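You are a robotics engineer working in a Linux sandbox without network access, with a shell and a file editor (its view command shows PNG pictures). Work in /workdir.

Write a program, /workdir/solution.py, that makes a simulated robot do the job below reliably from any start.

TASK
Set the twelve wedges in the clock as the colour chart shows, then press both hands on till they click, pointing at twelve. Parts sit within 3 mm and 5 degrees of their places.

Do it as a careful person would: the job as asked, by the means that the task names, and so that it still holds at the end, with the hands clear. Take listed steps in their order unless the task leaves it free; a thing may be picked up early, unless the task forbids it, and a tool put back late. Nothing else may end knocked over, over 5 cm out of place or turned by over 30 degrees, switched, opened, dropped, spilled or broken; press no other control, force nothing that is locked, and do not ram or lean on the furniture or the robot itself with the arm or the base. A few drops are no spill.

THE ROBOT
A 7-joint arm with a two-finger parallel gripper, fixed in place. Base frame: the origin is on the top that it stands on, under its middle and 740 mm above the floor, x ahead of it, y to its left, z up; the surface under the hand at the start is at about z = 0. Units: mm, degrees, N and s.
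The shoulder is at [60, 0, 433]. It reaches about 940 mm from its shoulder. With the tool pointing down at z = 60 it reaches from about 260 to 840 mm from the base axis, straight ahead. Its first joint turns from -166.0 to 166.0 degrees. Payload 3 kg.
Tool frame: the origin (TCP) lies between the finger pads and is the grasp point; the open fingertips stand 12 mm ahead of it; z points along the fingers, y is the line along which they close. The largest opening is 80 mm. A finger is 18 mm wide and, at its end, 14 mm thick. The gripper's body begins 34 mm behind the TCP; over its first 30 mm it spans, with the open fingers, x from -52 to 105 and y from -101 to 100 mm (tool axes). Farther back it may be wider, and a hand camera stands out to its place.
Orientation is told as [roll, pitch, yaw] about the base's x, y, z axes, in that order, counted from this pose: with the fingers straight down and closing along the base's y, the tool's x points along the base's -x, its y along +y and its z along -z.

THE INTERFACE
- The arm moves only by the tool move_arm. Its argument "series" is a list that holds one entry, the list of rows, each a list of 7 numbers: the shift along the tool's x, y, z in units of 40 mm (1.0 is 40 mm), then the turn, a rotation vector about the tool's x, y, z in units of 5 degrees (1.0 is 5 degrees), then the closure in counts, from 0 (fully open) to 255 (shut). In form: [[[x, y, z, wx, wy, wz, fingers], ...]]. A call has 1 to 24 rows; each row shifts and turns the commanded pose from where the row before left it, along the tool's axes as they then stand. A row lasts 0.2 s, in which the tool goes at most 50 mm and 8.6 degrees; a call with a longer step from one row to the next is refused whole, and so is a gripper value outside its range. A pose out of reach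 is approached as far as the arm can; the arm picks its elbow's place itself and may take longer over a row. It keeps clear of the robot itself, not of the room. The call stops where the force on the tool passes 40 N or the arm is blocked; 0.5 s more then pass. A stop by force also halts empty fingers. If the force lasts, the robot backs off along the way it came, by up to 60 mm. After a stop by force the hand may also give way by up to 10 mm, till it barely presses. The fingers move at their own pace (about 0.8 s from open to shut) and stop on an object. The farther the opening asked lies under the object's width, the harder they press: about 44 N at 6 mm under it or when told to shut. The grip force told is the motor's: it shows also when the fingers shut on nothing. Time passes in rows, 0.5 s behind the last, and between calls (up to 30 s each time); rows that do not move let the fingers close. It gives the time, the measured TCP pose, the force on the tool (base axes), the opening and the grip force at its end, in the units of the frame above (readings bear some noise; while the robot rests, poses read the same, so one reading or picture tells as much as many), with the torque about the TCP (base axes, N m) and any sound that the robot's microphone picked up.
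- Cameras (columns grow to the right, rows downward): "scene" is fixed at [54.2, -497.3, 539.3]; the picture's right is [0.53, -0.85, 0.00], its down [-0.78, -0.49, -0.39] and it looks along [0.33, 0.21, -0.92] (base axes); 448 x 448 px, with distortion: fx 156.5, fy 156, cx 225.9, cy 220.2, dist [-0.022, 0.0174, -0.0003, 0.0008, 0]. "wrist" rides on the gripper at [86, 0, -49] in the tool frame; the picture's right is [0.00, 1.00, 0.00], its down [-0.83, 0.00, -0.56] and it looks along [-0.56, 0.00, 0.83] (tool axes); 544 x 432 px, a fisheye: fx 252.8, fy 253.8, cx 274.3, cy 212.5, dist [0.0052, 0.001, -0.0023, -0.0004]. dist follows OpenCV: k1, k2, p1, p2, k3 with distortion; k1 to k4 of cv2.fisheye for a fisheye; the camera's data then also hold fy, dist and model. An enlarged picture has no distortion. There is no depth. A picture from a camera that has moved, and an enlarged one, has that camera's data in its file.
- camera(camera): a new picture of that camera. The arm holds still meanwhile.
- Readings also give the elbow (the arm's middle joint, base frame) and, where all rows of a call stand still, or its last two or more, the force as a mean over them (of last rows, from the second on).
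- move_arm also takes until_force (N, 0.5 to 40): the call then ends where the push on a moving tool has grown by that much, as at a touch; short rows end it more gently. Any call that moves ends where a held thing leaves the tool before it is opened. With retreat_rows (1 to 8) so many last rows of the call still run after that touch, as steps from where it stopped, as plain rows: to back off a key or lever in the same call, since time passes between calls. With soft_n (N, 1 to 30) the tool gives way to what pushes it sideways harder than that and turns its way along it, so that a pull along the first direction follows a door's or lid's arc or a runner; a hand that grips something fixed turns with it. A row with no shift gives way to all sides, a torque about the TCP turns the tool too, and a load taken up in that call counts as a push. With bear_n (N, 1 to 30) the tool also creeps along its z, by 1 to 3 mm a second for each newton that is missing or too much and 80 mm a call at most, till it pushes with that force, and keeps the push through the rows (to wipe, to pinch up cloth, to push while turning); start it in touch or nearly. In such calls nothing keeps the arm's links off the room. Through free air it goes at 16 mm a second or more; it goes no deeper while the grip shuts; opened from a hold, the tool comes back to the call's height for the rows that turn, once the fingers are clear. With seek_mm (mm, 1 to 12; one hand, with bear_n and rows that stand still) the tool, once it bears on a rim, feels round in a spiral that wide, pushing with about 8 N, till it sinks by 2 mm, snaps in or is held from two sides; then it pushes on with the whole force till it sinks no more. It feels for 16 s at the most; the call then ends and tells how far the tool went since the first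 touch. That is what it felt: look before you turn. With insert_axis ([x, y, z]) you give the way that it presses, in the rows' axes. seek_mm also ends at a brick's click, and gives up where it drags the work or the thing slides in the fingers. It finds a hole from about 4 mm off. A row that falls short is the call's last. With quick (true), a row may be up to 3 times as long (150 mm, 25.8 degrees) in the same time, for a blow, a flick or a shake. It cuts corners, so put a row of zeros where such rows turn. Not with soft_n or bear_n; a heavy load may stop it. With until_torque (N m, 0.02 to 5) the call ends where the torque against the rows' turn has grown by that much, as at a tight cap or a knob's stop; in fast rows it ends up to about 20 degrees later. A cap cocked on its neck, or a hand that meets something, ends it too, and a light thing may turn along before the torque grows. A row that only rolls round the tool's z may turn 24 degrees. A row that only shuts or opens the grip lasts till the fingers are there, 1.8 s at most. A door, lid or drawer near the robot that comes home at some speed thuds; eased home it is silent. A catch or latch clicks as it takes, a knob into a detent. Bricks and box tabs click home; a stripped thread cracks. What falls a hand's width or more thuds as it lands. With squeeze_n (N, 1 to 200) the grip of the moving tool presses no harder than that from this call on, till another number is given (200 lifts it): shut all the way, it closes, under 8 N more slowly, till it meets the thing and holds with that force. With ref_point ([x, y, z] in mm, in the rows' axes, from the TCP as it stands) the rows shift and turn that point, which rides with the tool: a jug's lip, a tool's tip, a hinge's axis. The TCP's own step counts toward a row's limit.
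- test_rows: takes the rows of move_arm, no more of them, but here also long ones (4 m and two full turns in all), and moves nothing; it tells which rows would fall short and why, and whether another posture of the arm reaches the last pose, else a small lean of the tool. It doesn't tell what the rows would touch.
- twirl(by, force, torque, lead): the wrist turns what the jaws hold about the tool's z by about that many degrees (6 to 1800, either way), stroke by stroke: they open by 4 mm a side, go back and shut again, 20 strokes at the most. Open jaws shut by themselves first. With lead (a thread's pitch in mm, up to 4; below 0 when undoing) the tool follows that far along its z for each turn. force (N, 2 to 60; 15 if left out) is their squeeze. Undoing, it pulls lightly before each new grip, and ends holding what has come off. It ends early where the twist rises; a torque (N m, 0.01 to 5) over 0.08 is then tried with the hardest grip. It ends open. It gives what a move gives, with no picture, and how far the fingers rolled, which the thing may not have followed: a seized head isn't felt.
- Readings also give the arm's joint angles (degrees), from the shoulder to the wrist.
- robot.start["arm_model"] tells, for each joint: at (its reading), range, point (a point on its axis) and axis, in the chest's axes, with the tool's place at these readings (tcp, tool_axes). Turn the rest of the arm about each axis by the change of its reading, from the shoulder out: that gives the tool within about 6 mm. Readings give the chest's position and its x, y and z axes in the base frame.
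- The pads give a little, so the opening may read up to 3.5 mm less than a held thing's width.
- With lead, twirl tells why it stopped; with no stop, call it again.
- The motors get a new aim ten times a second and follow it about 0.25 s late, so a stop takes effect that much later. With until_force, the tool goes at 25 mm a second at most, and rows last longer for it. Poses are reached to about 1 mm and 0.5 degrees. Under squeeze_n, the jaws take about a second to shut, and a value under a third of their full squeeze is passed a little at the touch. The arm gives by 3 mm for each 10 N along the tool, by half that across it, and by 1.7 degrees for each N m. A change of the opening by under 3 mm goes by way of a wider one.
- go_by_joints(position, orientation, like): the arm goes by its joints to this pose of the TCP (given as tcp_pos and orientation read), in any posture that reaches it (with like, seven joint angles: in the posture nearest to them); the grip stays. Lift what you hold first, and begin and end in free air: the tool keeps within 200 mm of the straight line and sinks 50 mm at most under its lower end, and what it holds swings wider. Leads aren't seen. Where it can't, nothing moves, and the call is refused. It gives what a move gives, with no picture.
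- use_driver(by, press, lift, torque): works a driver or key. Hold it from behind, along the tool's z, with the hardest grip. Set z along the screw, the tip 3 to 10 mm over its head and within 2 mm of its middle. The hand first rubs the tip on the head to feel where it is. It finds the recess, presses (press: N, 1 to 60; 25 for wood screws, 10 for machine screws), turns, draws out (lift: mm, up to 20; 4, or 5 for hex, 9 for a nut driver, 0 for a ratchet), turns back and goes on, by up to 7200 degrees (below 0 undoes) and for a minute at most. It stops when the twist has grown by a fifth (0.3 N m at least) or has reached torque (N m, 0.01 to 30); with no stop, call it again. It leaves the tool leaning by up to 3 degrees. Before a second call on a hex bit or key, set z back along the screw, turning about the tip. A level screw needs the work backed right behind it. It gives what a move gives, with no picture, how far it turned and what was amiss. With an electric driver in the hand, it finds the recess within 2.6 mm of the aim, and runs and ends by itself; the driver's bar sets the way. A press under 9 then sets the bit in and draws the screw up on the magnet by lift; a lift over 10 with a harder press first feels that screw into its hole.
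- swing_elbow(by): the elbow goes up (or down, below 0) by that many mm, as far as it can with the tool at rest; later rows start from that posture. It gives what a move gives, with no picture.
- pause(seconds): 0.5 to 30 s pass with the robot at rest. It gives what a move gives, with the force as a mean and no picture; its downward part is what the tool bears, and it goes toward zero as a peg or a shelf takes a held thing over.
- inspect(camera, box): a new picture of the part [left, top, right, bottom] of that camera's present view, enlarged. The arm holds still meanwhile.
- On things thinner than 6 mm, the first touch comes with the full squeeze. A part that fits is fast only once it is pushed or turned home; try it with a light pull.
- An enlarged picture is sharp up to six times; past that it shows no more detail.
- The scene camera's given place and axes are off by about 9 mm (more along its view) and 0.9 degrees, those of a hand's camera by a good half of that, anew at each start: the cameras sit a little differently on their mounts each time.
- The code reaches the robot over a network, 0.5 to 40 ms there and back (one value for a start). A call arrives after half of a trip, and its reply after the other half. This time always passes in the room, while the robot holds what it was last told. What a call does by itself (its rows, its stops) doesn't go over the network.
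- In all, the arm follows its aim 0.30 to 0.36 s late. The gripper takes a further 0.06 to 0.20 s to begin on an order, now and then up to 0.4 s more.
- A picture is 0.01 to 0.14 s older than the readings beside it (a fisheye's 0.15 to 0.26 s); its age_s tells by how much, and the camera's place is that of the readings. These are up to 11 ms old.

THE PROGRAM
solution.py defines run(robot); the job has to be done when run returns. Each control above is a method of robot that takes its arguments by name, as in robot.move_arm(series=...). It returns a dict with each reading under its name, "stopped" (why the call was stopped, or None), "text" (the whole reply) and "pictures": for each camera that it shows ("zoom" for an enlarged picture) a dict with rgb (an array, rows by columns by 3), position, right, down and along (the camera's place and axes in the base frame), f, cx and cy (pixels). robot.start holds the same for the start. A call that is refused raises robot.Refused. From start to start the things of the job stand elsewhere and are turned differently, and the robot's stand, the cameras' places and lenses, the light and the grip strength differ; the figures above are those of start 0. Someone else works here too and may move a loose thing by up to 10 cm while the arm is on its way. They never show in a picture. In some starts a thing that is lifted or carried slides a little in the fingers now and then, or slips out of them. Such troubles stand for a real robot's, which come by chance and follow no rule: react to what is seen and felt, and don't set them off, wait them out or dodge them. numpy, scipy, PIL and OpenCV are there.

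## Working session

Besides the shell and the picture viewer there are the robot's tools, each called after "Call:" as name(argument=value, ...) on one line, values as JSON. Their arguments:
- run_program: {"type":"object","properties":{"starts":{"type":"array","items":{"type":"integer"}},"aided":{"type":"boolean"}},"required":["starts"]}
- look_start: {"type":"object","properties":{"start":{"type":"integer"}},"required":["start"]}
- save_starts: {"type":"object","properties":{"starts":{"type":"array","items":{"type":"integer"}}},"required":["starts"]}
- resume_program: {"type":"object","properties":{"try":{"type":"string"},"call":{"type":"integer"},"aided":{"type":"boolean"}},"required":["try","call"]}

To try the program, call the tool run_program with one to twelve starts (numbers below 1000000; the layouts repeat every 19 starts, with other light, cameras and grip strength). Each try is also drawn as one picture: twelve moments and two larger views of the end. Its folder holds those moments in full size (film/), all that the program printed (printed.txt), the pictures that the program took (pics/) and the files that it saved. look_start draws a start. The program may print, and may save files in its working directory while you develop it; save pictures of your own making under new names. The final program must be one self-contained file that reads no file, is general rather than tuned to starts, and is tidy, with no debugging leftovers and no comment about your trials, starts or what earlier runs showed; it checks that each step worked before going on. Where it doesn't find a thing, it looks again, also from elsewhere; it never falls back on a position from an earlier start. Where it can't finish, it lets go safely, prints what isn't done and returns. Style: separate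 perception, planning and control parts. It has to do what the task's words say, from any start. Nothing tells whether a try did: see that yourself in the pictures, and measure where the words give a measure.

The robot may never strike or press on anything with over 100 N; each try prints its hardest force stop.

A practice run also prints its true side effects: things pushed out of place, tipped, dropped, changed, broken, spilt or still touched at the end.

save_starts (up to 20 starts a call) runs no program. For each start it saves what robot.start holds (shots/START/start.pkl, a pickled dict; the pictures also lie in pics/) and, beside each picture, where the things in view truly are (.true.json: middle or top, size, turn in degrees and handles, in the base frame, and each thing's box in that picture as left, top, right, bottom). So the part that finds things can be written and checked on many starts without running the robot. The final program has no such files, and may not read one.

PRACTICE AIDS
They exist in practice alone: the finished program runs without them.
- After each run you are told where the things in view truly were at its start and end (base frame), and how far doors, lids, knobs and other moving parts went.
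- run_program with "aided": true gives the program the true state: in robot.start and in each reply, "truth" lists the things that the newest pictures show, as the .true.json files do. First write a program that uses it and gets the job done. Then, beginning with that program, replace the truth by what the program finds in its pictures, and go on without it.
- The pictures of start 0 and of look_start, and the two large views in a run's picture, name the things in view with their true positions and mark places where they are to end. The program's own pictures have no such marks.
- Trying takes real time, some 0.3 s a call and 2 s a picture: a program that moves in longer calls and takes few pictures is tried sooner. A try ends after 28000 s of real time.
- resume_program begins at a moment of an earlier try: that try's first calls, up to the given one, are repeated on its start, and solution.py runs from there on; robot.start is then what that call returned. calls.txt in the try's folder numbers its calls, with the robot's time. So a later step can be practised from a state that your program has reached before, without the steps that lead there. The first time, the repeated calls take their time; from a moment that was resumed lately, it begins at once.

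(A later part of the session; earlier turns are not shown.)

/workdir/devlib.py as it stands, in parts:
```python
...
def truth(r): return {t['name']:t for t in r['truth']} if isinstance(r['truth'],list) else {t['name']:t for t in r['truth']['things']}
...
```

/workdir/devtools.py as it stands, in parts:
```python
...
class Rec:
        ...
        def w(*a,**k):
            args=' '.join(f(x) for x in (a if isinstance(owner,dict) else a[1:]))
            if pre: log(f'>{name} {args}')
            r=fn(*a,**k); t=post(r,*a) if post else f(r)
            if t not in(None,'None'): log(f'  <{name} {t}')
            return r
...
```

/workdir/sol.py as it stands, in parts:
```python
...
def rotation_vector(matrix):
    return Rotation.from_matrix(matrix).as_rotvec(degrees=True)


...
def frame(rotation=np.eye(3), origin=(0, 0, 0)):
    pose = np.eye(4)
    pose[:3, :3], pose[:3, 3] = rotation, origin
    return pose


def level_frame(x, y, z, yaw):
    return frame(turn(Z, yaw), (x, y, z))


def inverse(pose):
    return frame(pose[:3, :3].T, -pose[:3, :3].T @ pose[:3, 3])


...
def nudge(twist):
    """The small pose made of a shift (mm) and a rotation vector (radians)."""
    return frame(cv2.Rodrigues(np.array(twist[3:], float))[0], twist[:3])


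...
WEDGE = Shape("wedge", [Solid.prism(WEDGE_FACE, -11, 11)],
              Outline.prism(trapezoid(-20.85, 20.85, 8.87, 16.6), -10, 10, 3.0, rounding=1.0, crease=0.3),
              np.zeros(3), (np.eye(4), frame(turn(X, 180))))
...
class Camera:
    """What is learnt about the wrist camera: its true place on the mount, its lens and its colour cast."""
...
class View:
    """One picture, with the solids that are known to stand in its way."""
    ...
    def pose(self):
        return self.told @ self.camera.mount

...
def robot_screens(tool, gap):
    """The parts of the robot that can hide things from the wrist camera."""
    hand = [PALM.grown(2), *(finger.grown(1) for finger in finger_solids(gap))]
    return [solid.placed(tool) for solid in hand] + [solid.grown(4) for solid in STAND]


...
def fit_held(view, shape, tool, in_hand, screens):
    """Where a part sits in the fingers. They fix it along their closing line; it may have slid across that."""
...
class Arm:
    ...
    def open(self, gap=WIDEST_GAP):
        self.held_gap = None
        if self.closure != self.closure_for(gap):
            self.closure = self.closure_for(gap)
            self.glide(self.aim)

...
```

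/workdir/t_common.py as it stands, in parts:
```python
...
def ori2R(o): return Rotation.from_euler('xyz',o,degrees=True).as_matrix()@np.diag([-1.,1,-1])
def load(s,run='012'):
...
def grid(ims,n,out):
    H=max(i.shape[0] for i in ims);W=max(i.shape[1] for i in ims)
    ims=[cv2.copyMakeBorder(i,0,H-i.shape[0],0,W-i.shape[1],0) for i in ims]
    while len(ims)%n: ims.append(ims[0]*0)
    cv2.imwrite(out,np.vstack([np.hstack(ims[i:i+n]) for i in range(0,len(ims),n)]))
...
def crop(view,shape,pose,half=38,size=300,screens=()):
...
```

```bash
cd /workdir && cut -c1-260 runs/013_start7/trace.txt; echo; cut -c1-260 runs/013_start9/trace.txt
```

```text
  29    46    58   <tune_camera [ 4.13  4.95 -0.26  0.5   0.27  0.58] [-0.6  2.5  1.3] dial [3.764e+02 4.220e+01 2.000e-01] -128.0
  29    46    61 >search [[651. 197.  14.],[747. 263.  14.],[681. 335.  14.],[516. 188.  14.],[ 327. -217.   14.],[ 210. -319.   14.]]
  29    46    61 >examine [640.2 181.1] 151.56 0
  38    62    76   <fit_dial Fit(0.00,0) d[0. 0. 0. 0.]
  38    62    85   <find_parts wed[514. 189.  19.]t2s0.82 wed[750. 262.  10.]t3s0.69 wed[562. 237.  19.]t1s0.78 wed[575. 111.  19.]t1s0.93 wed[647. 198.  19.]t1s0.82 hou[731. 150.  13.]t1s0.95
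  38    62    85 >examine [768. 302.] 153.05 0
  47    80   101   <fit_dial Fit(0.00,0) d[0. 0. 0. 0.]
  47    80   104   <find_parts wed[692. 340.  11.]t1s0.87
  47    80   104 >examine [ 268.5 -268. ] 137.61 0
  57    98   123   <fit_dial Fit(0.99,16) d[ 0.47 -0.28 -0.    0.22]
  57    98   127   <find_parts wed[ 328. -212.   19.]t4s0.92 wed[ 208. -321.   19.]t1s0.87 wed[ 271. -261.   19.]t2s0.92
  57    98   127 >examine [ 217.5 -112. ] 145.29 0
  66   117   142   <fit_dial Fit(0.94,541) d[ 0.97 -0.36 -0.1   0.09]
  66   117   143   <find_parts wed[199. -94.  18.]t1s0.90 wed[ 145. -160.   19.]t1s0.85
  66   117   143 >examine [  55.5 -308.5] 110 0
  75   132   157   <fit_dial Fit(0.00,0) d[0. 0. 0. 0.]
  75   132   158   <find_parts wed[  68. -262.   11.]t2s0.89
  75   132   158 >examine [885. 263.] 110 0
  85   153   175   <fit_dial Fit(0.00,0) d[0. 0. 0. 0.]
  85   153   176   <find_parts 
  85   153   176 >examine [-159. -481.] 110 0
  85   153   176 >back_off 
  87   158   179   <back_off True
  87   158   179 >back_off 
  89   162   181   <back_off True
  89   162   182 >back_off 
  91   165   184   <back_off True
  91   165   184   <travel FAILED [ -38.  -469.4  198.3]
  91   165   184 >back_off 
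  93   169   187   <back_off True
  93   169   188 >back_off 
  95   173   190   <back_off True
  95   173   190 >back_off 
  97   177   193   <back_off True
  97   177   193   <travel FAILED [ -82.4 -452.4  219.7]
 103   188   202 >examine [ 492. -370.] 110 0
 114   204   217   <fit_dial Fit(0.00,0) d[0. 0. 0. 0.]
 114   204   221   <find_parts min[ 497. -376.    5.]t3s0.85
 114   204   222   <next_step [wedge 1,Pick(w44 open64 lean14 at[516. 191.  31.]),True]
 114   204   222 >pick_up wedge 1 Pick(w44 open64 lean14 at[516. 191.  31.])
 118   215   231   <fit_part Fit(0.94,52) d[-0.01 -0.08  0.34 -0.67 -0.18  0.53]
 120   219   233   ~move_arm stopped in row 12: the force on the tool changed by as much as was ask  [519.3, 193.6, 43.6] F[0.4, -0.9, 0.8]
 122   222   235 >look_for_lost [514.  189.2  19.1]
 122   222   235 >examine [514.  189.2  19.1] 190
 131   235   249   <fit_dial Fit(0.96,697) d[-1.07  0.25 -0.02 -0.1 ]
 131   235   250   <find_parts wed[537. 162.  19.]t1s0.89
 131   235   250 >search 
 131   235   250   <pick_up False
 131   235   253   <next_step [wedge 1,Pick(w30 open50 lean23 at[534. 165.  31.]),True]
 131   235   253 >pick_up wedge 1 Pick(w30 open50 lean23 at[534. 165.  31.])
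 134   244   260   <fit_part Fit(0.95,44) d[-0.35 -0.03  0.16  0.07  0.06  0.13]
 137   250   263   <shut True gap 28.9 for 30.4
 138   252   265   <pick_up True
 142   257   271   <fit_held Fit(0.91,47) d[ 0.43  0.58 -0.09 -0.6   0.13 -0.09]
 142   257   271   <fit_dial Fit(0.96,120) d[ 0.11  0.2   0.04 -0.01]
 145   263   275   ~move_arm stopped in row 8: the force on the tool changed by as much as was aske  [296.0, 9.6, 43.0] F[-0.9, 0.4, 1.7]
 145   263   275   <lower_into err[ 0.44  0.42 -0.05] rot[0.3  0.32 0.04] lean22 aside[0. 0.]
 145   263   275   <settle True h-0.1
 149   267   280   <fit_dial Fit(0.96,106) d[ 0.02 -0.02  0.02  0.02]
 149   267   280   <fit_part Fit(0.95,39) d[-0.14 -0.27  0.17  0.08 -0.14 -0.01]
 149   267   280   <check_seated wedge 1 fitted=True [-0.14 -0.27  0.17  0.08 -0.14 -0.01]
 149   267   282   <next_step [wedge 2,Pick(w44 open64 lean22 at[ 212. -322.   31.]),True]
 149   267   282 >pick_up wedge 2 Pick(w44 open64 lean22 at[ 212. -322.   31.])
 153   275   289   <fit_part Fit(0.96,46) d[-0.14 -0.16  0.12  0.67 -0.12  0.1 ]
 155   280   292   <shut True gap 43.4 for 43.7
 156   282   294   <pick_up True
 159   287   301   <fit_held Fit(0.93,43) d[-0.1   0.09  0.72 -0.12 -1.23  0.48]
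 159   287   301   <fit_dial Fit(0.95,59) d[-0.11 -0.16  0.    0.02]
 162   292   310   ~move_arm stopped in row 8: the force on the tool changed by as much as was aske  [285.1, 60.5, 44.4] F[-0.6, -0.3, 1.2]
 162   292   310   <lower_into err[-0.12 -0.28 -0.01] rot[ 0.22 -0.    0.1 ] lean24 aside[0. 0.]
 162   292   310   <settle True h-0.0
 166   297   314   <fit_dial Fit(0.96,76) d[-0.19 -0.4   0.01 -0.02]
 166   297   314   <fit_part Fit(0.91,38) d[ 0.17  0.39 -0.07 -0.11  0.02  0.47]
 166   297   314   <check_seated wedge 2 fitted=True [ 0.17  0.39 -0.07 -0.11  0.02  0.47]
 166   297   314 >back_off 
 168   300   317   <back_off True
 169   302   318 end

  28    43    57   <tune_camera [-2.06 -2.97 -0.33  0.13  0.06  0.25] [ 0.1 -0.2  0.6] dial [348.6 -78.5  -0.5] -40.9
  28    43    60 >search [[552. 116.  14.],[567. 209.  14.],[453. 137.  14.],[669. 158.  14.],[ 204. -247.   14.],[  81. -439.   14.]]
  28    43    60 >examine [528.7 143.5] 135.93 0
  37    61    77   <fit_dial Fit(0.99,33) d[-0.28  0.09  0.    0.12]
  37    61    92   <find_parts wed[556. 204.  18.]t1s0.83 wed[446. 140.  18.]t2s0.82 wed[500. 181.  18.]t3s0.82 wed[494.  76.  18.]t1s0.82 wed[548. 117.  18.]t1s0.74 wed[667. 157.  14.]t16s0.74
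  37    61    92 >examine [ 168. -232.] 121.19 0
  46    86   112   <fit_dial Fit(0.94,379) d[ 0.92  0.18  0.04 -0.13]
  46    86   119   <find_parts wed[ 179. -166.   18.]t4s0.89 wed[ 132. -212.   18.]t1s0.92 wed[ 199. -241.   18.]t1s0.94 wed[ 150. -288.   18.]t1s0.83
  46    86   119 >examine [  35.  -392.2] 125.66 0
  55   103   133   <fit_dial Fit(0.00,0) d[0. 0. 0. 0.]
  55   103   135   <find_parts wed[  26. -323.   16.]t16s0.85 wed[  87. -441.   10.]t0s0.82
  55   103   135 >examine [642.  23.] 110 0
  66   120   150   <fit_dial Fit(0.00,0) d[0. 0. 0. 0.]
  66   120   153   <find_parts hou[638.  27.  12.]t2s0.75
  66   120   153 >examine [ 267. -355.] 110 0
  76   136   168   <fit_dial Fit(0.99,8) d[ 0.02 -0.23 -0.    0.01]
  76   136   173   <find_parts min[ 270. -363.    9.]t37s0.77
  76   136   175   <next_step [wedge 1,Pick(w44 open64 lean6 at[445. 139.  29.]),True]
  76   136   175 >pick_up wedge 1 Pick(w44 open64 lean6 at[445. 139.  29.])
  79   147   183   <fit_part Fit(0.86,57) d[-0.16  0.08  0.03  0.27 -0.37 -0.17]
  82   154   187   <shut True gap 43.5 for 43.7
  83   156   189   <pick_up True
  86   160   196   <fit_held Fit(0.94,40) d[ 0.57 -0.18  0.67 -0.51 -2.65 -0.78]
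  86   160   196   <fit_dial Fit(0.97,97) d[-0.76 -0.36  0.   -0.  ]
  89   165   200   ~move_arm stopped in row 6: the force on the tool changed by as much as was aske  [377.6, -166.6, 46.4] F[-0.3, -0.1, 1.1]
  89   165   200   <lower_into err[-0.16  0.34  4.37] rot[0.14 0.02 0.18] lean5 aside[0. 0.]
  89   165   200   <settle False h4.4
  92   168   205   <fit_held Fit(0.94,40) d[-0.32 -0.04  0.07 -0.09 -0.2  -0.27]
  92   168   205   <fit_dial Fit(0.97,88) d[-0.   -0.04 -0.    0.03]
  95   173   210   ~move_arm stopped in row 6: the force on the tool changed by as much as was aske  [377.8, -166.8, 46.2] F[0.1, 0.4, 0.7]
  95   173   210   <lower_into err[0.35 0.23 4.12] rot[0.06 0.02 0.03] lean5 aside[0. 0.]
  95   173   210   <settle False h4.1
  98   176   214   <fit_held Fit(0.95,40) d[ 0.2  -0.16 -0.06 -0.31  0.11 -0.42]
  98   176   215   <fit_dial Fit(0.97,88) d[ 0.07 -0.06  0.01 -0.02]
 101   181   220   ~move_arm stopped in row 6: the force on the tool changed by as much as was aske  [377.9, -167.2, 46.3] F[-0.4, 0.6, 2.6]
 101   181   220   <lower_into err[ 0.36 -0.26  4.28] rot[ 0.04 -0.17 -0.41] lean5 aside[0.8 0. ]
 101   181   220   <settle False h4.3
 104   184   224   <fit_held Fit(0.93,40) d[-0.41  0.08 -0.27  0.06 -0.26  0.15]
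 104   184   224   <fit_dial Fit(0.97,90) d[-0.02  0.32  0.03  0.07]
 107   189   229   ~move_arm stopped in row 6: the force on the tool changed by as much as was aske  [377.4, -166.3, 46.5] F[0.2, 0.3, 0.3]
 107   189   229   <lower_into err[-0.14  0.59  4.77] rot[-0.19 -0.03 -0.2 ] lean5 aside[0.  0.8]
 107   189   229   <settle False h4.8
 110   192   233   <fit_held Fit(0.94,40) d[ 0.03 -0.03  0.16 -0.11  0.14 -0.17]
 110   192   233   <fit_dial Fit(0.97,88) d[ 0.06 -0.17  0.01 -0.05]
 113   197   239   ~move_arm stopped in row 5: the force on the tool changed by as much as was aske  [376.8, -166.5, 46.9] F[0.7, -0.2, 0.5]
 113   197   239   <lower_into err[-0.66  0.46  5.  ] rot[0.13 0.42 0.07] lean5 aside[-0.8  0. ]
 113   197   239   <settle False h5.0
 116   200   244   <fit_held Fit(0.92,41) d[-0.14  0.19  0.06  0.18 -0.31  0.13]
 116   200   244   <fit_dial Fit(0.97,90) d[-0.03  0.2   0.02  0.02]
 119   205   250   ~move_arm stopped in row 5: the force on the tool changed by as much as was aske  [377.9, -168.3, 47.4] F[0.0, 0.3, 0.8]
 119   205   250   <lower_into err[ 0.39 -1.19  5.46] rot[-0.38  0.21  0.32] lean4 aside[-0.  -0.8]
 119   205   250   <settle False h5.5
 122   208   255   <fit_held Fit(0.94,40) d[ 0.52 -0.27  0.02 -0.1   0.41 -0.19]
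 122   208   255   <fit_dial Fit(0.97,90) d[ 0.07 -0.26 -0.01 -0.05]
 125   213   260   ~move_arm stopped in row 6: the force on the tool changed by as much as was aske  [378.1, -168.6, 47.1] F[-0.4, 0.2, -0.6]
 125   213   260   <lower_into err[ 0.36 -1.67  5.1 ] rot[-0.18  0.22 -0.02] lean5 aside[-0.  -1.4]
 125   213   260   <settle False h5.1
 128   216   264   <fit_held Fit(0.92,41) d[-0.46  0.22 -0.1  -0.08 -0.29  0.01]
 128   216   264   <fit_dial Fit(0.97,91) d[-0.08  0.25  0.    0.  ]
 131   221   271   ~move_arm stopped in row 6: the force on the tool changed by as much as was aske  [375.6, -166.8, 46.8] F[0.5, 0.8, 0.1]
 131   221   271   <lower_into err[-1.86  0.18  4.93] rot[ 0.13  0.22 -0.01] lean5 aside[-1.4  0. ]
 131   221   271   <settle False h4.9
 134   224   275   <fit_held Fit(0.92,41) d[ 0.35 -0.13  0.03 -0.24  0.32 -0.34]
 134   224   275   <fit_dial Fit(0.97,89) d[ 0.19 -0.46  0.   -0.  ]
 137   229   280   ~move_arm stopped in row 7: the force on the tool changed by as much as was aske  [377.7, -166.4, 46.2] F[0.3, 0.4, 1.0]
 137   229   280   <lower_into err[0.11 0.8  4.27] rot[0.23 0.25 0.16] lean5 aside[0.  1.4]
 137   229   280   <settle False h4.3
 140   232   286   <fit_held Fit(0.91,41) d[-0.18 -0.07  0.16  0.05 -0.08  0.02]
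 140   232   286   <fit_dial Fit(0.97,89) d[ 0.01  0.06 -0.02 -0.03]
 143   237   292   ~move_arm stopped in row 5: the force on the tool changed by as much as was aske  [378.6, -166.8, 46.0] F[-0.3, 1.2, -0.1]
 143   237   292   <lower_into err[1.27 0.47 3.95] rot[-0.16 -0.23 -0.33] lean5 aside[1.4 0. ]
 144   238   294   ~move_arm stopped in row 5: the force on the tool changed by as much as was aske  [378.6, -166.5, 45.7] F[-0.4, 1.6, 0.3]
 144   238   294   <settle False h3.6
 145   240   295 >lay_down 
 147   241   298   <fit_held Fit(0.91,41) d[-0.23  0.29  0.    0.01 -0.2   0.19]
 149   248   306   ~move_arm stopped in row 11: the force on the tool changed by as much as was ask  [220.1, -462.8, 21.2] F[0.2, -0.2, -0.1]
 151   251   308 >look_for_lost [ 219.7 -460.3    9.8]
 151   251   308 >examine [ 219.7 -460.3    9.8] 190
 160   263   321   <fit_dial Fit(0.99,30) d[ 0.68 -0.03 -0.    0.19]
 160   263   323   <find_parts wed[ 220. -462.   10.]t0s0.88
 160   263   323 >search 
 160   263   325   <next_step [wedge 1,Pick(w44 open64 lean7 at[ 220. -463.   23.]),True]
 160   263   325 >pick_up wedge 1 Pick(w44 open64 lean7 at[ 220. -463.   23.])
 164   277   335   <fit_part Fit(0.89,57) d[-0.17 -0.26 -0.2   0.02 -0.04  0.34]
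 166   282   338   <shut True gap 43.2 for 43.7
 167   284   340   <pick_up True
 170   288   345   <fit_held Fit(0.92,41) d[-0.97 -0.16  1.12 -0.59 -1.45 -1.21]
 170   288   345   <fit_dial Fit(0.97,94) d[-0.65  0.26  0.01 -0.15]
 173   294   351   ~move_arm stopped in row 7: the force on the tool changed by as much as was aske  [376.7, -167.4, 48.8] F[0.2, 0.2, 0.9]
 173   294   351   <lower_into err[0.47 0.05 4.26] rot[ 0.21 -0.04 -0.03] lean6 aside[0. 0.]
 173   294   351   <settle False h4.3
 176   296   355   <fit_held Fit(0.91,41) d[-0.04  0.08  0.09  0.07 -0.3   0.12]
 176   296   355   <fit_dial Fit(0.97,94) d[-0.27 -0.01  0.01  0.01]
 179   301   360   ~move_arm stopped in row 5: the force on the tool changed by as much as was aske  [375.7, -167.8, 49.2] F[0.0, 0.4, 0.0]
 179   301   360   <lower_into err[-0.32 -0.41  4.57] rot[ 0.08 -0.03  0.1 ] lean6 aside[0. 0.]
 179   301   360   <settle False h4.6
 182   304   363   <fit_held Fit(0.90,41) d[-0.12  0.13  0.1  -0.01  0.05  0.08]
 182   304   363   <fit_dial Fit(0.97,92) d[-0.07  0.09 -0.   -0.01]
 185   309   369   ~move_arm stopped in row 6: the force on the tool changed by as much as was aske  [376.1, -167.5, 49.2] F[0.4, -0.5, 1.4]
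 185   309   369   <lower_into err[0.2  0.06 4.5 ] rot[-0.26 -0.28 -0.23] lean6 aside[0.8 0. ]
 185   309   369   <settle False h4.5
 188   312   373   <fit_held Fit(0.92,41) d[ 0.25 -0.15 -0.2   0.12  0.08  0.  ]
 188   312   373   <fit_dial Fit(0.97,91) d[ 0.09 -0.28  0.02  0.01]
 191   317   378   ~move_arm stopped in row 6: the force on the tool changed by as much as was aske  [376.6, -167.0, 48.5] F[0.7, -0.7, 0.3]
 191   317   378   <lower_into err[0.55 0.4  3.95] rot[0.4  0.1  0.18] lean6 aside[0.  0.8]
 192   319   379   ~move_arm stopped in row 5: the force on the tool changed by as much as was aske  [376.6, -167.0, 48.5] F[0.5, -0.3, 1.1]
 192   319   379   <settle False h4.0
 195   322   383   <fit_held Fit(0.92,41) d[ 0.17  0.09  0.31 -0.13 -0.13 -0.11]
 195   322   383   <fit_dial Fit(0.97,94) d[-0.09  0.11 -0.   -0.01]
 198   327   388   ~move_arm stopped in row 5: the force on the tool changed by as much as was aske  [375.0, -167.5, 49.4] F[-0.2, 0.0, 0.5]
 198   327   388   <lower_into err[-1.24 -0.1   4.52] rot[-0.03  0.16  0.06] lean6 aside[-0.8  0. ]
 198   327   388   <settle False h4.5
 201   330   392   <fit_held Fit(0.91,42) d[-0.45  0.01 -0.05  0.19 -0.1   0.04]
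 201   330   392   <fit_dial Fit(0.97,94) d[ 0.17 -0.04  0.01  0.02]
 204   335   398   ~move_arm stopped in row 6: the force on the tool changed by as much as was aske  [375.8, -168.1, 49.3] F[0.2, -0.2, 1.1]
 204   335   398   <lower_into err[-0.12 -0.47  4.52] rot[0.15 0.07 0.12] lean6 aside[-0.  -0.8]
 204   335   398   <settle False h4.5
 207   338   402   <fit_held Fit(0.94,41) d[ 0.12 -0.23 -0.15 -0.34  0.44 -0.36]
 207   338   402   <fit_dial Fit(0.97,93) d[ 0.14 -0.01 -0.01 -0.04]
 210   343   408   ~move_arm stopped in row 6: the force on the tool changed by as much as was aske  [376.0, -168.2, 49.2] F[0.2, -0.4, 0.2]
 210   343   408   <lower_into err[-0.02 -0.71  4.55] rot[0.16 0.11 0.21] lean6 aside[-0.  -1.4]
 210   343   408   <settle False h4.6
 213   346   413   <fit_held Fit(0.90,41) d[-0.05  0.2   0.23  0.3  -0.49  0.47]
 213   346   413   <fit_dial Fit(0.97,97) d[-0.2   0.07 -0.01  0.01]
 216   350   418   ~move_arm stopped in row 5: the force on the tool changed by as much as was aske  [374.7, -168.0, 49.2] F[-0.1, 0.1, 0.1]
 216   350   418   <lower_into err[-1.19 -0.35  4.34] rot[-0.24 -0.18 -0.21] lean6 aside[-1.4  0. ]
 216   350   418   <settle False h4.3
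 219   353   422   <fit_held Fit(0.93,41) d[ 0.17 -0.13 -0.31 -0.15  0.37 -0.21]
 219   353   422   <fit_dial Fit(0.97,93) d[0.25 0.19 0.01 0.02]
 222   358   426   ~move_arm stopped in row 5: the force on the tool changed by as much as was aske  [375.7, -165.5, 49.7] F[-0.3, -0.5, 0.8]
 222   358   426   <lower_into err[-0.67  1.93  5.14] rot[ 0.01 -0.21 -0.39] lean6 aside[0.  1.4]
 222   358   426   <settle False h5.1
 225   361   431   <fit_held Fit(0.93,39) d[-0.42 -0.05  0.21 -0.12 -0.08 -0.19]
 225   361   431   <fit_dial Fit(0.97,91) d[-0.   -0.02  0.   -0.  ]
 228   366   435   ~move_arm stopped in row 6: the force on the tool changed by as much as was aske  [378.1, -167.3, 49.1] F[0.4, 0.5, 0.6]
 228   366   435   <lower_into err[2.09 0.24 4.35] rot[-0.17  0.11 -0.19] lean6 aside[1.4 0. ]
 228   366   435   <settle False h4.4
 229   368   437 >lay_down 
 231   369   439   <fit_held Fit(0.94,41) d[ 0.37 -0.02 -0.07 -0.14  0.01 -0.21]
 233   376   446   ~move_arm stopped in row 11: the force on the tool changed by as much as was ask  [220.1, -462.8, 23.7] F[0.3, -1.0, 1.0]
 235   378   448 >look_for_lost [ 220.2 -459.4    9.6]
 235   378   448 >examine [ 220.2 -459.4    9.6] 190
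 244   391   460   <fit_dial Fit(0.99,35) d[ 0.75 -0.13 -0.    0.14]
 244   391   461   <find_parts wed[ 221. -461.   10.]t1s0.88
 244   391   461 >search 
 244   391   463   <next_step [wedge 2,Pick(w44 open64 lean7 at[  88. -439.   21.]),True]
 244   391   463 >pick_up wedge 2 Pick(w44 open64 lean7 at[  88. -439.   21.])
 248   399   469   <fit_part Fit(0.94,57) d[ 0.31 -0.09 -0.2  -0.36  0.2  -0.02]
 250   404   472   <shut True gap 43.2 for 43.7
 251   406   474   <pick_up True
 255   411   481   <fit_held Fit(0.91,38) d[-0.98  0.5   0.1   0.17  0.31  0.3 ]
 255   411   481   <fit_dial Fit(0.97,99) d[-0.79  0.12  0.02 -0.14]
 258   417   487   ~move_arm stopped in row 9: the force on the tool changed by as much as was aske  [328.0, -169.6, 41.1] F[0.2, 0.6, 0.9]
 258   417   487   <lower_into err[-0.37  0.2  -0.1 ] rot[-0.05 -0.04  0.22] lean8 aside[0. 0.]
 258   417   487   <settle True h-0.1
 262   422   490   <fit_dial Fit(0.97,98) d[ 0.01  0.   -0.    0.  ]
 262   422   490   <fit_part Fit(0.90,42) d[-0.35 -0.19 -0.33  0.19 -0.12 -0.66]
 262   422   490   <check_seated wedge 2 fitted=True [-0.35 -0.19 -0.33  0.19 -0.12 -0.66]
 262   422   490 >back_off 
 264   425   492   <back_off True
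 265   426   494 end
```

```bash
cd /workdir && cat t_common.py && ls runs/013_start9 runs/013_start9/pics | head -60; sed -n 84,92p runs/013_start9/calls.txt | cut -c1-300
```

```text
import pickle,time,numpy as np,cv2
from sol import *
import sol
np.set_printoptions(linewidth=200,suppress=True,precision=2)
STARTS=(1,3,4,8,9,11,14,17)
def ori2R(o): return Rotation.from_euler('xyz',o,degrees=True).as_matrix()@np.diag([-1.,1,-1])
def load(s,run='012'):
    L=pickle.load(open(f'runs/{run}_start{s}/log.pkl','rb'))
    try: T=pickle.load(open(f'runs/{run}_start{s}/truth.pkl','rb'))
    except OSError: T=None
    cam=Camera(); V={}; tool=None
    for tag,r in L:
        if 'tcp_pos' in r: tool=frame(ori2R(r['orientation']),r['tcp_pos']); gap=r['finger_gap']
        for k,p in r.get('pictures',{}).items():
            if k=='scene': continue
            scr=sol.robot_screens(tool,gap) if tool is not None and hasattr(sol,'robot_screens') else ()
            v=View(p,cam,scr); v.tool=tool; V.setdefault(tag,[]).append(v)
    return V,T,cam
def true_dial(T):
    d=T['clock dial']; a=d['yaw']+90; return level_frame(*d['centre'][:2],0,a)@frame(origin=(-10,0,0))
def draw(view,outline,pose,im=None,reach=1,screens=(),k=1):
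    if im is None: im=cv2.resize(view.rgb[...,::-1].astype(np.uint8),None,fx=k,fy=k,interpolation=cv2.INTER_CUBIC)
    t=trace_outline(view,outline.placed(pose),reach,screens)
    for p,a in zip(view.project(t.points),t.agreement):
        cv2.circle(im,tuple(np.round(((p+.5)*k-.5)*16).astype(int)),12,(0,255,0) if a>.5 else (255,0,255),-1,cv2.LINE_AA,4)
    return im
def grid(ims,n,out):
    H=max(i.shape[0] for i in ims);W=max(i.shape[1] for i in ims)
    ims=[cv2.copyMakeBorder(i,0,H-i.shape[0],0,W-i.shape[1],0) for i in ims]
    while len(ims)%n: ims.append(ims[0]*0)
    cv2.imwrite(out,np.vstack([np.hstack(ims[i:i+n]) for i in range(0,len(ims),n)]))
def loadc(s,run='012'):
    V,T,cam=load(s,run); cam.mount,dial,cam.lens=pickle.load(open('v/mounts.pkl','rb'))[s]; return V,T,cam,dial
def crop(view,shape,pose,half=38,size=300,screens=()):
    c=apply(pose,shape.middle); u=view.project(c); h=half*view.focal[0]/np.linalg.norm(c-view.eye); k=size/2/h
    M=np.array([[k,0,size/2-k*u[0]],[0,k,size/2-k*u[1]]]); im=cv2.warpAffine(view.rgb[...,::-1].astype(np.uint8),M,(size,size),flags=cv2.INTER_CUBIC)
    own=[s.placed(pose).grown(-.6) for s in shape.solids] if len(shape.solids)>1 else []
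    t=trace_outline(view,shape.outline.placed(pose),.5,[*screens,*own])
    for p,a in zip(view.project(t.points),t.agreement):
        cv2.circle(im,tuple(np.round((M@np.r_[p,1])*16).astype(int)),18,(0,255,0) if a>.5 else (255,0,255),-1,cv2.LINE_AA,4)
    return im
runs/013_start9:
calls.txt
film
film.png
pics
printed.txt
rec.pkl
solution.py
trace.txt

runs/013_start9/pics:
000_scene.json
000_scene.png
000_wrist.json
000_wrist.png
005_wrist.json
005_wrist.png
008_wrist.json
008_wrist.png
012_wrist.json
012_wrist.png
015_wrist.json
015_wrist.png
019_wrist.json
019_wrist.png
023_zoom.json
023_zoom.png
026_zoom.json
026_zoom.png
030_zoom.json
030_zoom.png
034_zoom.json
034_zoom.png
038_zoom.json
038_zoom.png
042_zoom.json
042_zoom.png
045_zoom.json
045_zoom.png
049_zoom.json
049_zoom.png
052_zoom.json
052_zoom.png
056_zoom.json
056_zoom.png
060_zoom.json
060_zoom.png
064_zoom.json
064_zoom.png
067_zoom.json
067_zoom.png
072_zoom.json
072_zoom.png
076_zoom.json
076_zoom.png
081_zoom.json
081_zoom.png
086_zoom.json
086_zoom.png
089_zoom.json
84 158.6 s go_by_joints
85 159.9 s pause
86 159.9 s inspect
87 162.3 s move_arm
88 163.4 s move_arm
89 165.2 s move_arm
90 166.6 s move_arm
91 168.0 s pause
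92 168.0 s inspect
```

View /workdir/runs/013_start9/film.png

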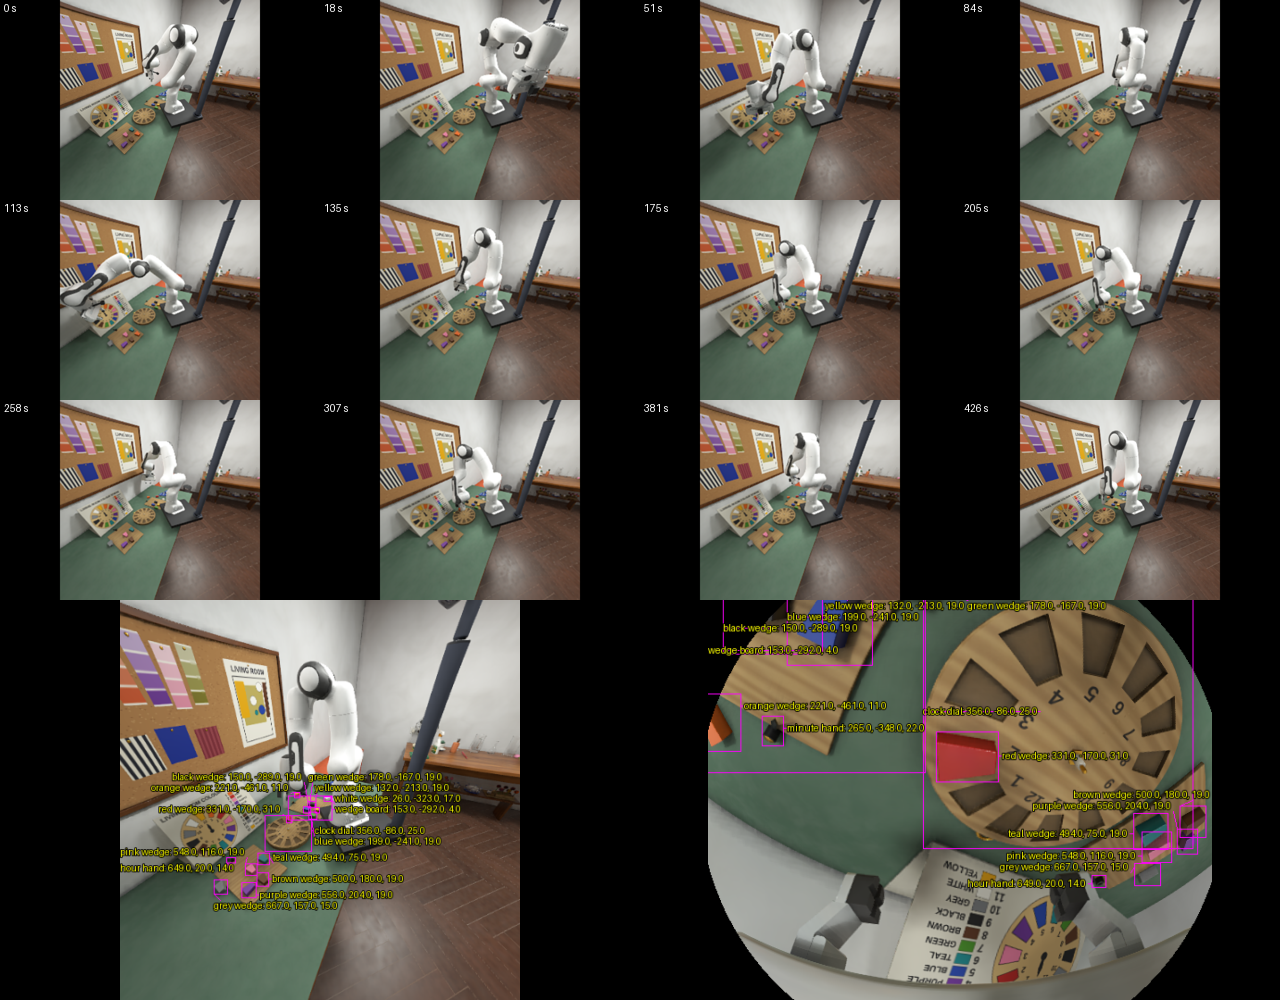

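```bash
cd /workdir && cat >> t_common.py <<'EOF'
def rec(run):
    f=open(f'runs/{run}/rec.pkl','rb'); L=[]
    while True:
        try: L.append(pickle.load(f))
        except EOFError: return L
def tool_of(r): return frame(ori2R(r['orientation']),r['tcp_pos'])
def cam_of(run):
    import re
    t=[l for l in open(f'runs/{run}/trace.txt') if '<tune_camera' in l][0]; b=re.findall(r'\[([^\]]*)\]',t)
    m=np.array(b[0].split(),float); cam=Camera(); cam.mount=nudge(np.r_[m[:3],np.radians(m[3:])]); cam.lens=np.array(b[1].split(),float)/1000
    return cam
def view_at(L,n,cam):
    k=n
    while not isinstance(L[k][2],dict) or 'tcp_pos' not in L[k][2]: k-=1
    r=L[k][2]; p=L[n][2]['pictures']; p=p.get('zoom') or p['wrist']
    v=View(p,cam,robot_screens(tool_of(r),r['finger_gap'])); v.tool=tool_of(r); v.truth={t['name']:t for t in L[n][2].get('truth',[])}; return v
EOF
cat > t_x.py <<'EOF'
from t_common import *
L=rec('013_start9'); cam=cam_of('013_start9')
for n in (79,86,92,255):
    v=view_at(L,n,cam); print(n,L[n][0],v.tool[:3,3],[v.truth.get(k) for k in('orange wedge','clock dial','red wedge')])
for n in (87,88,89,90): print(L[n][2]['text'][:700]); print([t for t in L[n][2].get('truth',[]) if 'orange' in t['name']])
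grid([view_at(L,n,cam).rgb[...,::-1].astype(np.uint8) for n in (79,86,170,255)],2,'v/a.png')
EOF
python t_x.py
```

```text
79 inspect [441.  135.   83.4] [{'name': 'orange wedge', 'centre': [446.0, 139.0, 19.0], 'size': [36.0, 44.0, 22.0], 'yaw': -138.0, 'tilt': 0, 'foot_top_z': [8.0, 30.0]}, {'name': 'clock dial', 'centre': [356.0, -85.0, 25.0], 'size': [256.0, 276.0, 50.0], 'yaw': -131.0, 'tilt': 0, 'foot_top_z': [0.0, 50.0]}, {'name': 'red wedge', 'centre': [87.0, -441.0, 11.0], 'size': [36.0, 44.0, 22.0], 'yaw': 86.0, 'tilt': 0, 'foot_top_z': [0.0, 22.0]}]
86 inspect [ 378.2 -167.7   81.5] [{'name': 'orange wedge', 'centre': [379.0, -167.0, 72.0], 'size': [36.0, 44.0, 22.0], 'yaw': -161.0, 'tilt': 1, 'foot_top_z': [60.0, 83.0]}, {'name': 'clock dial', 'centre': [356.0, -85.0, 25.0], 'size': [256.0, 276.0, 50.0], 'yaw': -131.0, 'tilt': 0, 'foot_top_z': [0.0, 50.0]}, {'name': 'red wedge', 'centre': [87.0, -441.0, 11.0], 'size': [36.0, 44.0, 22.0], 'yaw': 86.0, 'tilt': 0, 'foot_top_z': [0.0, 22.0]}]
92 inspect [ 377.3 -167.3   82.1] [{'name': 'orange wedge', 'centre': [378.0, -167.0, 72.0], 'size': [36.0, 44.0, 22.0], 'yaw': -162.0, 'tilt': 1, 'foot_top_z': [61.0, 84.0]}, {'name': 'clock dial', 'centre': [356.0, -85.0, 25.0], 'size': [256.0, 276.0, 50.0], 'yaw': -131.0, 'tilt': 0, 'foot_top_z': [0.0, 50.0]}, {'name': 'red wedge', 'centre': [87.0, -441.0, 11.0], 'size': [36.0, 44.0, 22.0], 'yaw': 86.0, 'tilt': 0, 'foot_top_z': [0.0, 22.0]}]
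255 inspect [ 330.5 -170.7   81.2] [{'name': 'orange wedge', 'centre': [221.0, -461.0, 11.0], 'size': [36.0, 44.0, 22.0], 'yaw': -95.0, 'tilt': 0, 'foot_top_z': [0.0, 22.0]}, {'name': 'clock dial', 'centre': [356.0, -86.0, 25.0], 'size': [256.0, 276.0, 50.0], 'yaw': -131.0, 'tilt': 0, 'foot_top_z': [0.0, 50.0]}, {'name': 'red wedge', 'centre': [333.0, -171.0, 71.0], 'size': [36.0, 44.0, 22.0], 'yaw': 169.0, 'tilt': 1, 'foot_top_z': [60.0, 83.0]}]
clock: 162.3
tcp_pos: [377.9, -167.1, 54.8]
orientation: [-0.6, -4.8, 18.6]
contact_force: [0.3, 0.3, -0.2]
wrist_torque: [-0.02, -0.03, 0.03]
finger_gap: 43.5
gripper_force: 27.3
joint angles: [-42.0, 35.5, 17.4, 154.6, 28.7, -14.4, -74.8]
elbow: [260.9, -146.3, 645.8]
joints allow a turn about the tool's z of: [250.0, -240.0]
chest position: [0.0, -0.0, 432.8]
chest axes: [[1.0, 0.0, 0.0], [0.0, 1.0, 0.0], [0.0, 0.0, 1.0]]
[{'name': 'orange wedge', 'centre': [378.0, -167.0, 45.0], 'size': [36.0, 44.0, 22.0], 'yaw': -161.0, 'tilt': 1, 'foot_top_z': [33.0, 57.0]}]
clock: 163.4
tcp_pos: [377.6, -166.9, 49.4]
orientation: [-0.6, -4.8, 18.1]
contact_force: [-0.5, -0.1, 0.0]
wrist_torque: [0.02, 0.01, -0.01]
finger_gap: 43.5
gripper_force: 26.7
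joint angles: [-42.1, 36.8, 17.4, 154.1, 28.6, -15.2, -74.5]
elbow: [259.3, -154.1, 639.9]
joints allow a turn about the tool's z of: [250.0, -240.0]
chest position: [0.0, -0.0, 432.8]
chest axes: [[1.0, 0.0, 0.0], [0.0, 1.0, 0.0], [0.0, 0.0, 1.0]]
[{'name': 'orange wedge', 'centre': [378.0, -167.0, 40.0], 'size': [36.0, 44.0, 22.0], 'yaw': -162.0, 'tilt': 1, 'foot_top_z': [28.0, 51.0]}]
clock: 165.2
tcp_pos: [377.6, -166.6, 46.4]
orientation: [-0.6, -4.8, 18.1]
contact_force: [-0.3, -0.1, 1.1]
wrist_torque: [-0.03, 0.0, 0.01]
finger_gap: 43.5
gripper_force: 26.7
joint angles: [-42.2, 37.5, 17.3, 153.8, 28.4, -15.7, -74.4]
elbow: [263.7, -152.4, 638.6]
joints allow a turn about the tool's z of: [250.0, -240.0]
chest position: [0.0, -0.0, 432.8]
chest axes: [[1.0, 0.0, 0.0], [0.0, 1.0, 0.0], [0.0, 0.0, 1.0]]
stopped in row 6: the force on the tool changed by as much as was asked; the commanded pose now lies on the row's line, as far along as the tool got
[{'name': 'orange wedge', 'centre': [378.0, -167.0, 37.0], 'size': [36.0, 44.0, 22.0], 'yaw': -162.0, 'tilt': 1, 'foot_top_z': [25.0, 48.0]}]
clock: 166.6
tcp_pos: [377.1, -167.2, 82.1]
orientation: [-0.2, -4.9, 18.4]
contact_force: [0.0, -0.7, 0.4]
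wrist_torque: [0.0, 0.02, 0.01]
finger_gap: 43.5
gripper_force: 26.7
joint angles: [-41.2, 28.9, 17.0, 157.3, 29.1, -9.9, -73.8]
elbow: [242.3, -128.5, 672.0]
joints allow a turn about the tool's z of: [330.0, -320.0]
chest position: [0.0, -0.0, 432.8]
chest axes: [[1.0, 0.0, 0.0], [0.0, 1.0, 0.0], [0.0, 0.0, 1.0]]
[{'name': 'orange wedge', 'centre': [378.0, -167.0, 72.0], 'size': [36.0, 44.0, 22.0], 'yaw': -162.0, 'tilt': 1, 'foot_top_z': [61.0, 84.0]}]
```

View /workdir/v/a.png

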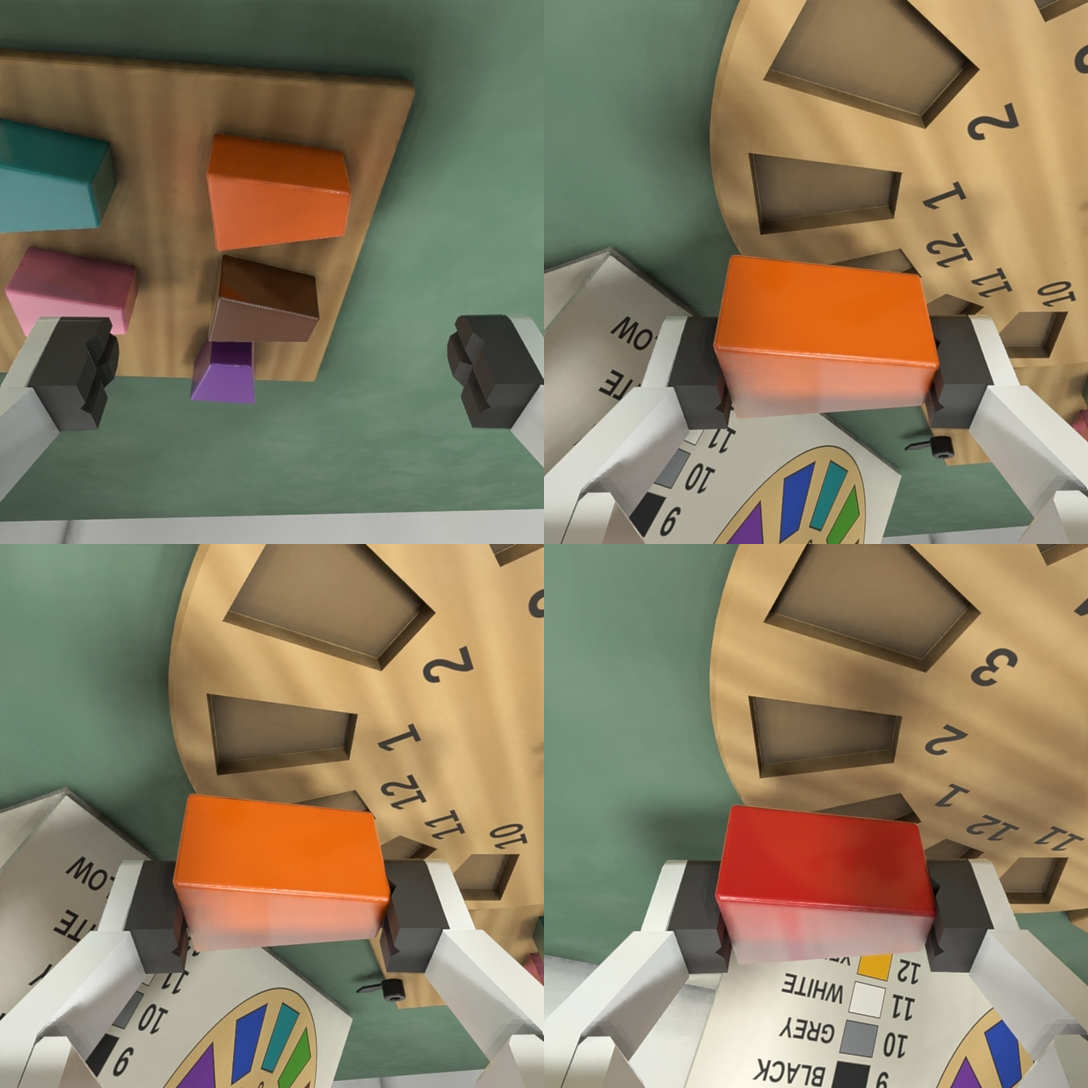

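```bash
cd /workdir && cat > t_x.py <<'EOF'
from t_common import *
def true_wedge(t): return level_frame(*t['centre'],t['yaw']+90)
ims=[]
for run,n,name in (('013_start9',86,'orange wedge'),('013_start9',170,'orange wedge'),('013_start9',255,'red wedge'),('013_start3',95,'orange wedge'),('013_start3',123,'red wedge'),('013_start3',148,'pink wedge'),('013_start0',144,'orange wedge'),('013_start0',92,'green wedge'),('013_start7',159,'red wedge'),('013_start7',142,'orange wedge')):
    L=rec(run); cam=cam_of(run); v=view_at(L,n,cam); ih=inverse(v.tool)@true_wedge(v.truth[name])
    f=fit_held(v,WEDGE,v.tool,ih,())
    for i in range(3): f=fit_held(v,WEDGE,v.tool,f.pose,())
    print(run,n,'true',ih[:3,3],'fit',f.pose[:3,3],'rot',rotation_vector(f.pose[:3,:3]@ih[:3,:3].T),round(f.score,2))
    ims.append(crop(v,WEDGE,v.tool@f.pose,half=30,size=600))
grid(ims[:4],2,'v/a.png')
EOF
python t_x.py
```

```text
013_start9 86 true [0.25 0.4  9.55] fit [-0.46  0.41 11.71] rot [-1.13 -2.74 -1.43] 0.93
013_start9 170 true [-0.85  0.2  12.31] fit [-1.75  0.3  14.4 ] rot [-1.42 -1.41 -2.67] 0.91
013_start9 255 true [-1.2   0.23 10.44] fit [-1.12  0.63 10.85] rot [ 0.32  0.61 -0.26] 0.91
013_start3 95 true [ 0.46  0.36 10.7 ] fit [ 0.61  0.42 10.21] rot [0.71 2.28 0.26] 0.94
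013_start3 123 true [ 0.8  -0.18 10.9 ] fit [0.32 0.16 9.6 ] rot [0.44 2.23 0.17] 0.97
013_start3 148 true [ 1.26 -0.23 12.88] fit [ 1.01  0.66 12.44] rot [-0.4  -0.84 -0.96] 0.94
013_start0 144 true [ 0.2   0.05 14.48] fit [-0.19  0.34 13.83] rot [-0.01 -1.68  0.44] 0.95
013_start0 92 true [ 0.22  0.31 10.98] fit [-0.4   0.3  11.18] rot [-0.39  1.4  -0.21] 0.92
013_start7 159 true [ 0.4   0.66 14.12] fit [-0.16  0.19 14.36] rot [-0.23 -1.33  0.5 ] 0.93
013_start7 142 true [ 0.17  0.36 13.28] fit [ 0.62  0.49 13.04] rot [-0.22  0.18 -0.19] 0.92
```

View /workdir/v/a.png

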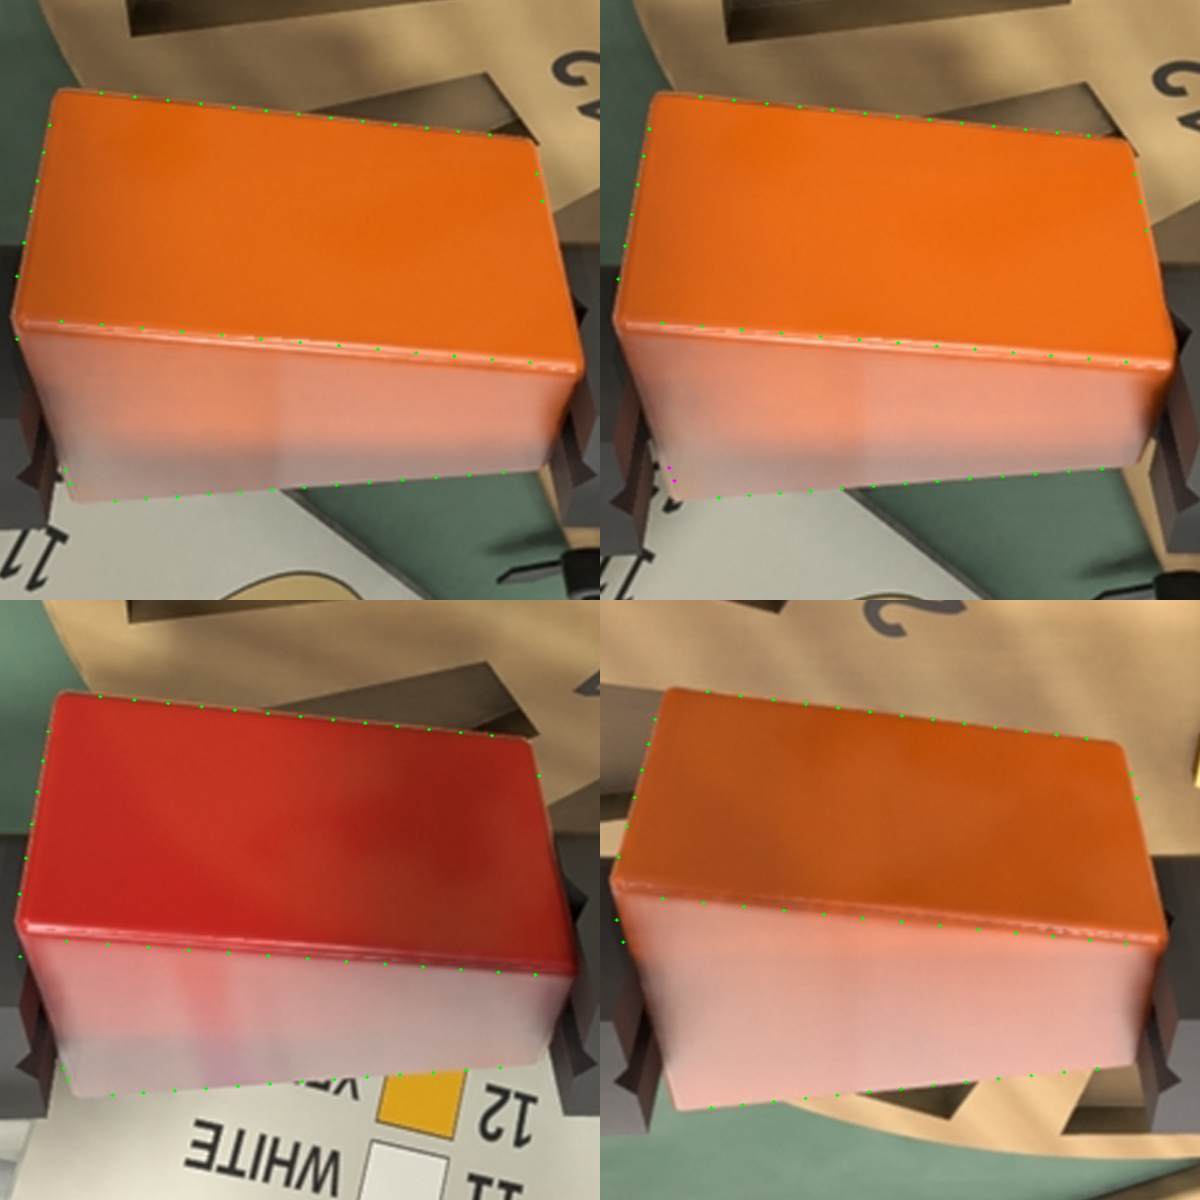

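```bash
cd /workdir && cat sol.py > solution.py && cat >> solution.py <<'EOF'


def run(robot):
    out=open('trace.txt','w')
    def show(tag,r):
        t={x['name']:x for x in r.get('truth',[])}; w=t.get('orange wedge',{}); d=t.get('clock dial',{})
        print(tag,r['clock'],r['tcp_pos'],r['orientation'],r['contact_force'],r['wrist_torque'],w.get('centre'),w.get('yaw'),w.get('tilt'),d.get('centre'),d.get('yaw'),(r['stopped'] or '')[:60],file=out,flush=True)
    r=robot.start; show('s',r); z0=r['tcp_pos'][2]
    r=robot.move_arm(series=[[[0,0,0,0,0,0,255]]*3],bear_n=2); show('b',r); print(r['text'],file=out)
    last=np.zeros(2)
    for p in [(.7,0),(1.4,0),(2.1,0),(1.4,.6),(.7,.6),(0,.6),(-.7,.6),(-1.4,.6),(-2.1,.6),(-2.1,0),(-1.4,0),(-.7,0),(0,-.6),(-.7,-.6),(-1.4,-.6),(-2.1,-.6)]:
        d=(np.array(p)-last)/40/3; last=np.array(p)
        r=robot.move_arm(series=[[[d[0],d[1],0,0,0,0,255]]*3],bear_n=2); show(p,r)
        if r['tcp_pos'][2]<z0-2: break
    print(r['text'],file=out)
    r=robot.move_arm(series=[[[0,0,0,0,0,0,255]]*8],bear_n=3); show('b',r)
EOF
```

```text
(no output)
```

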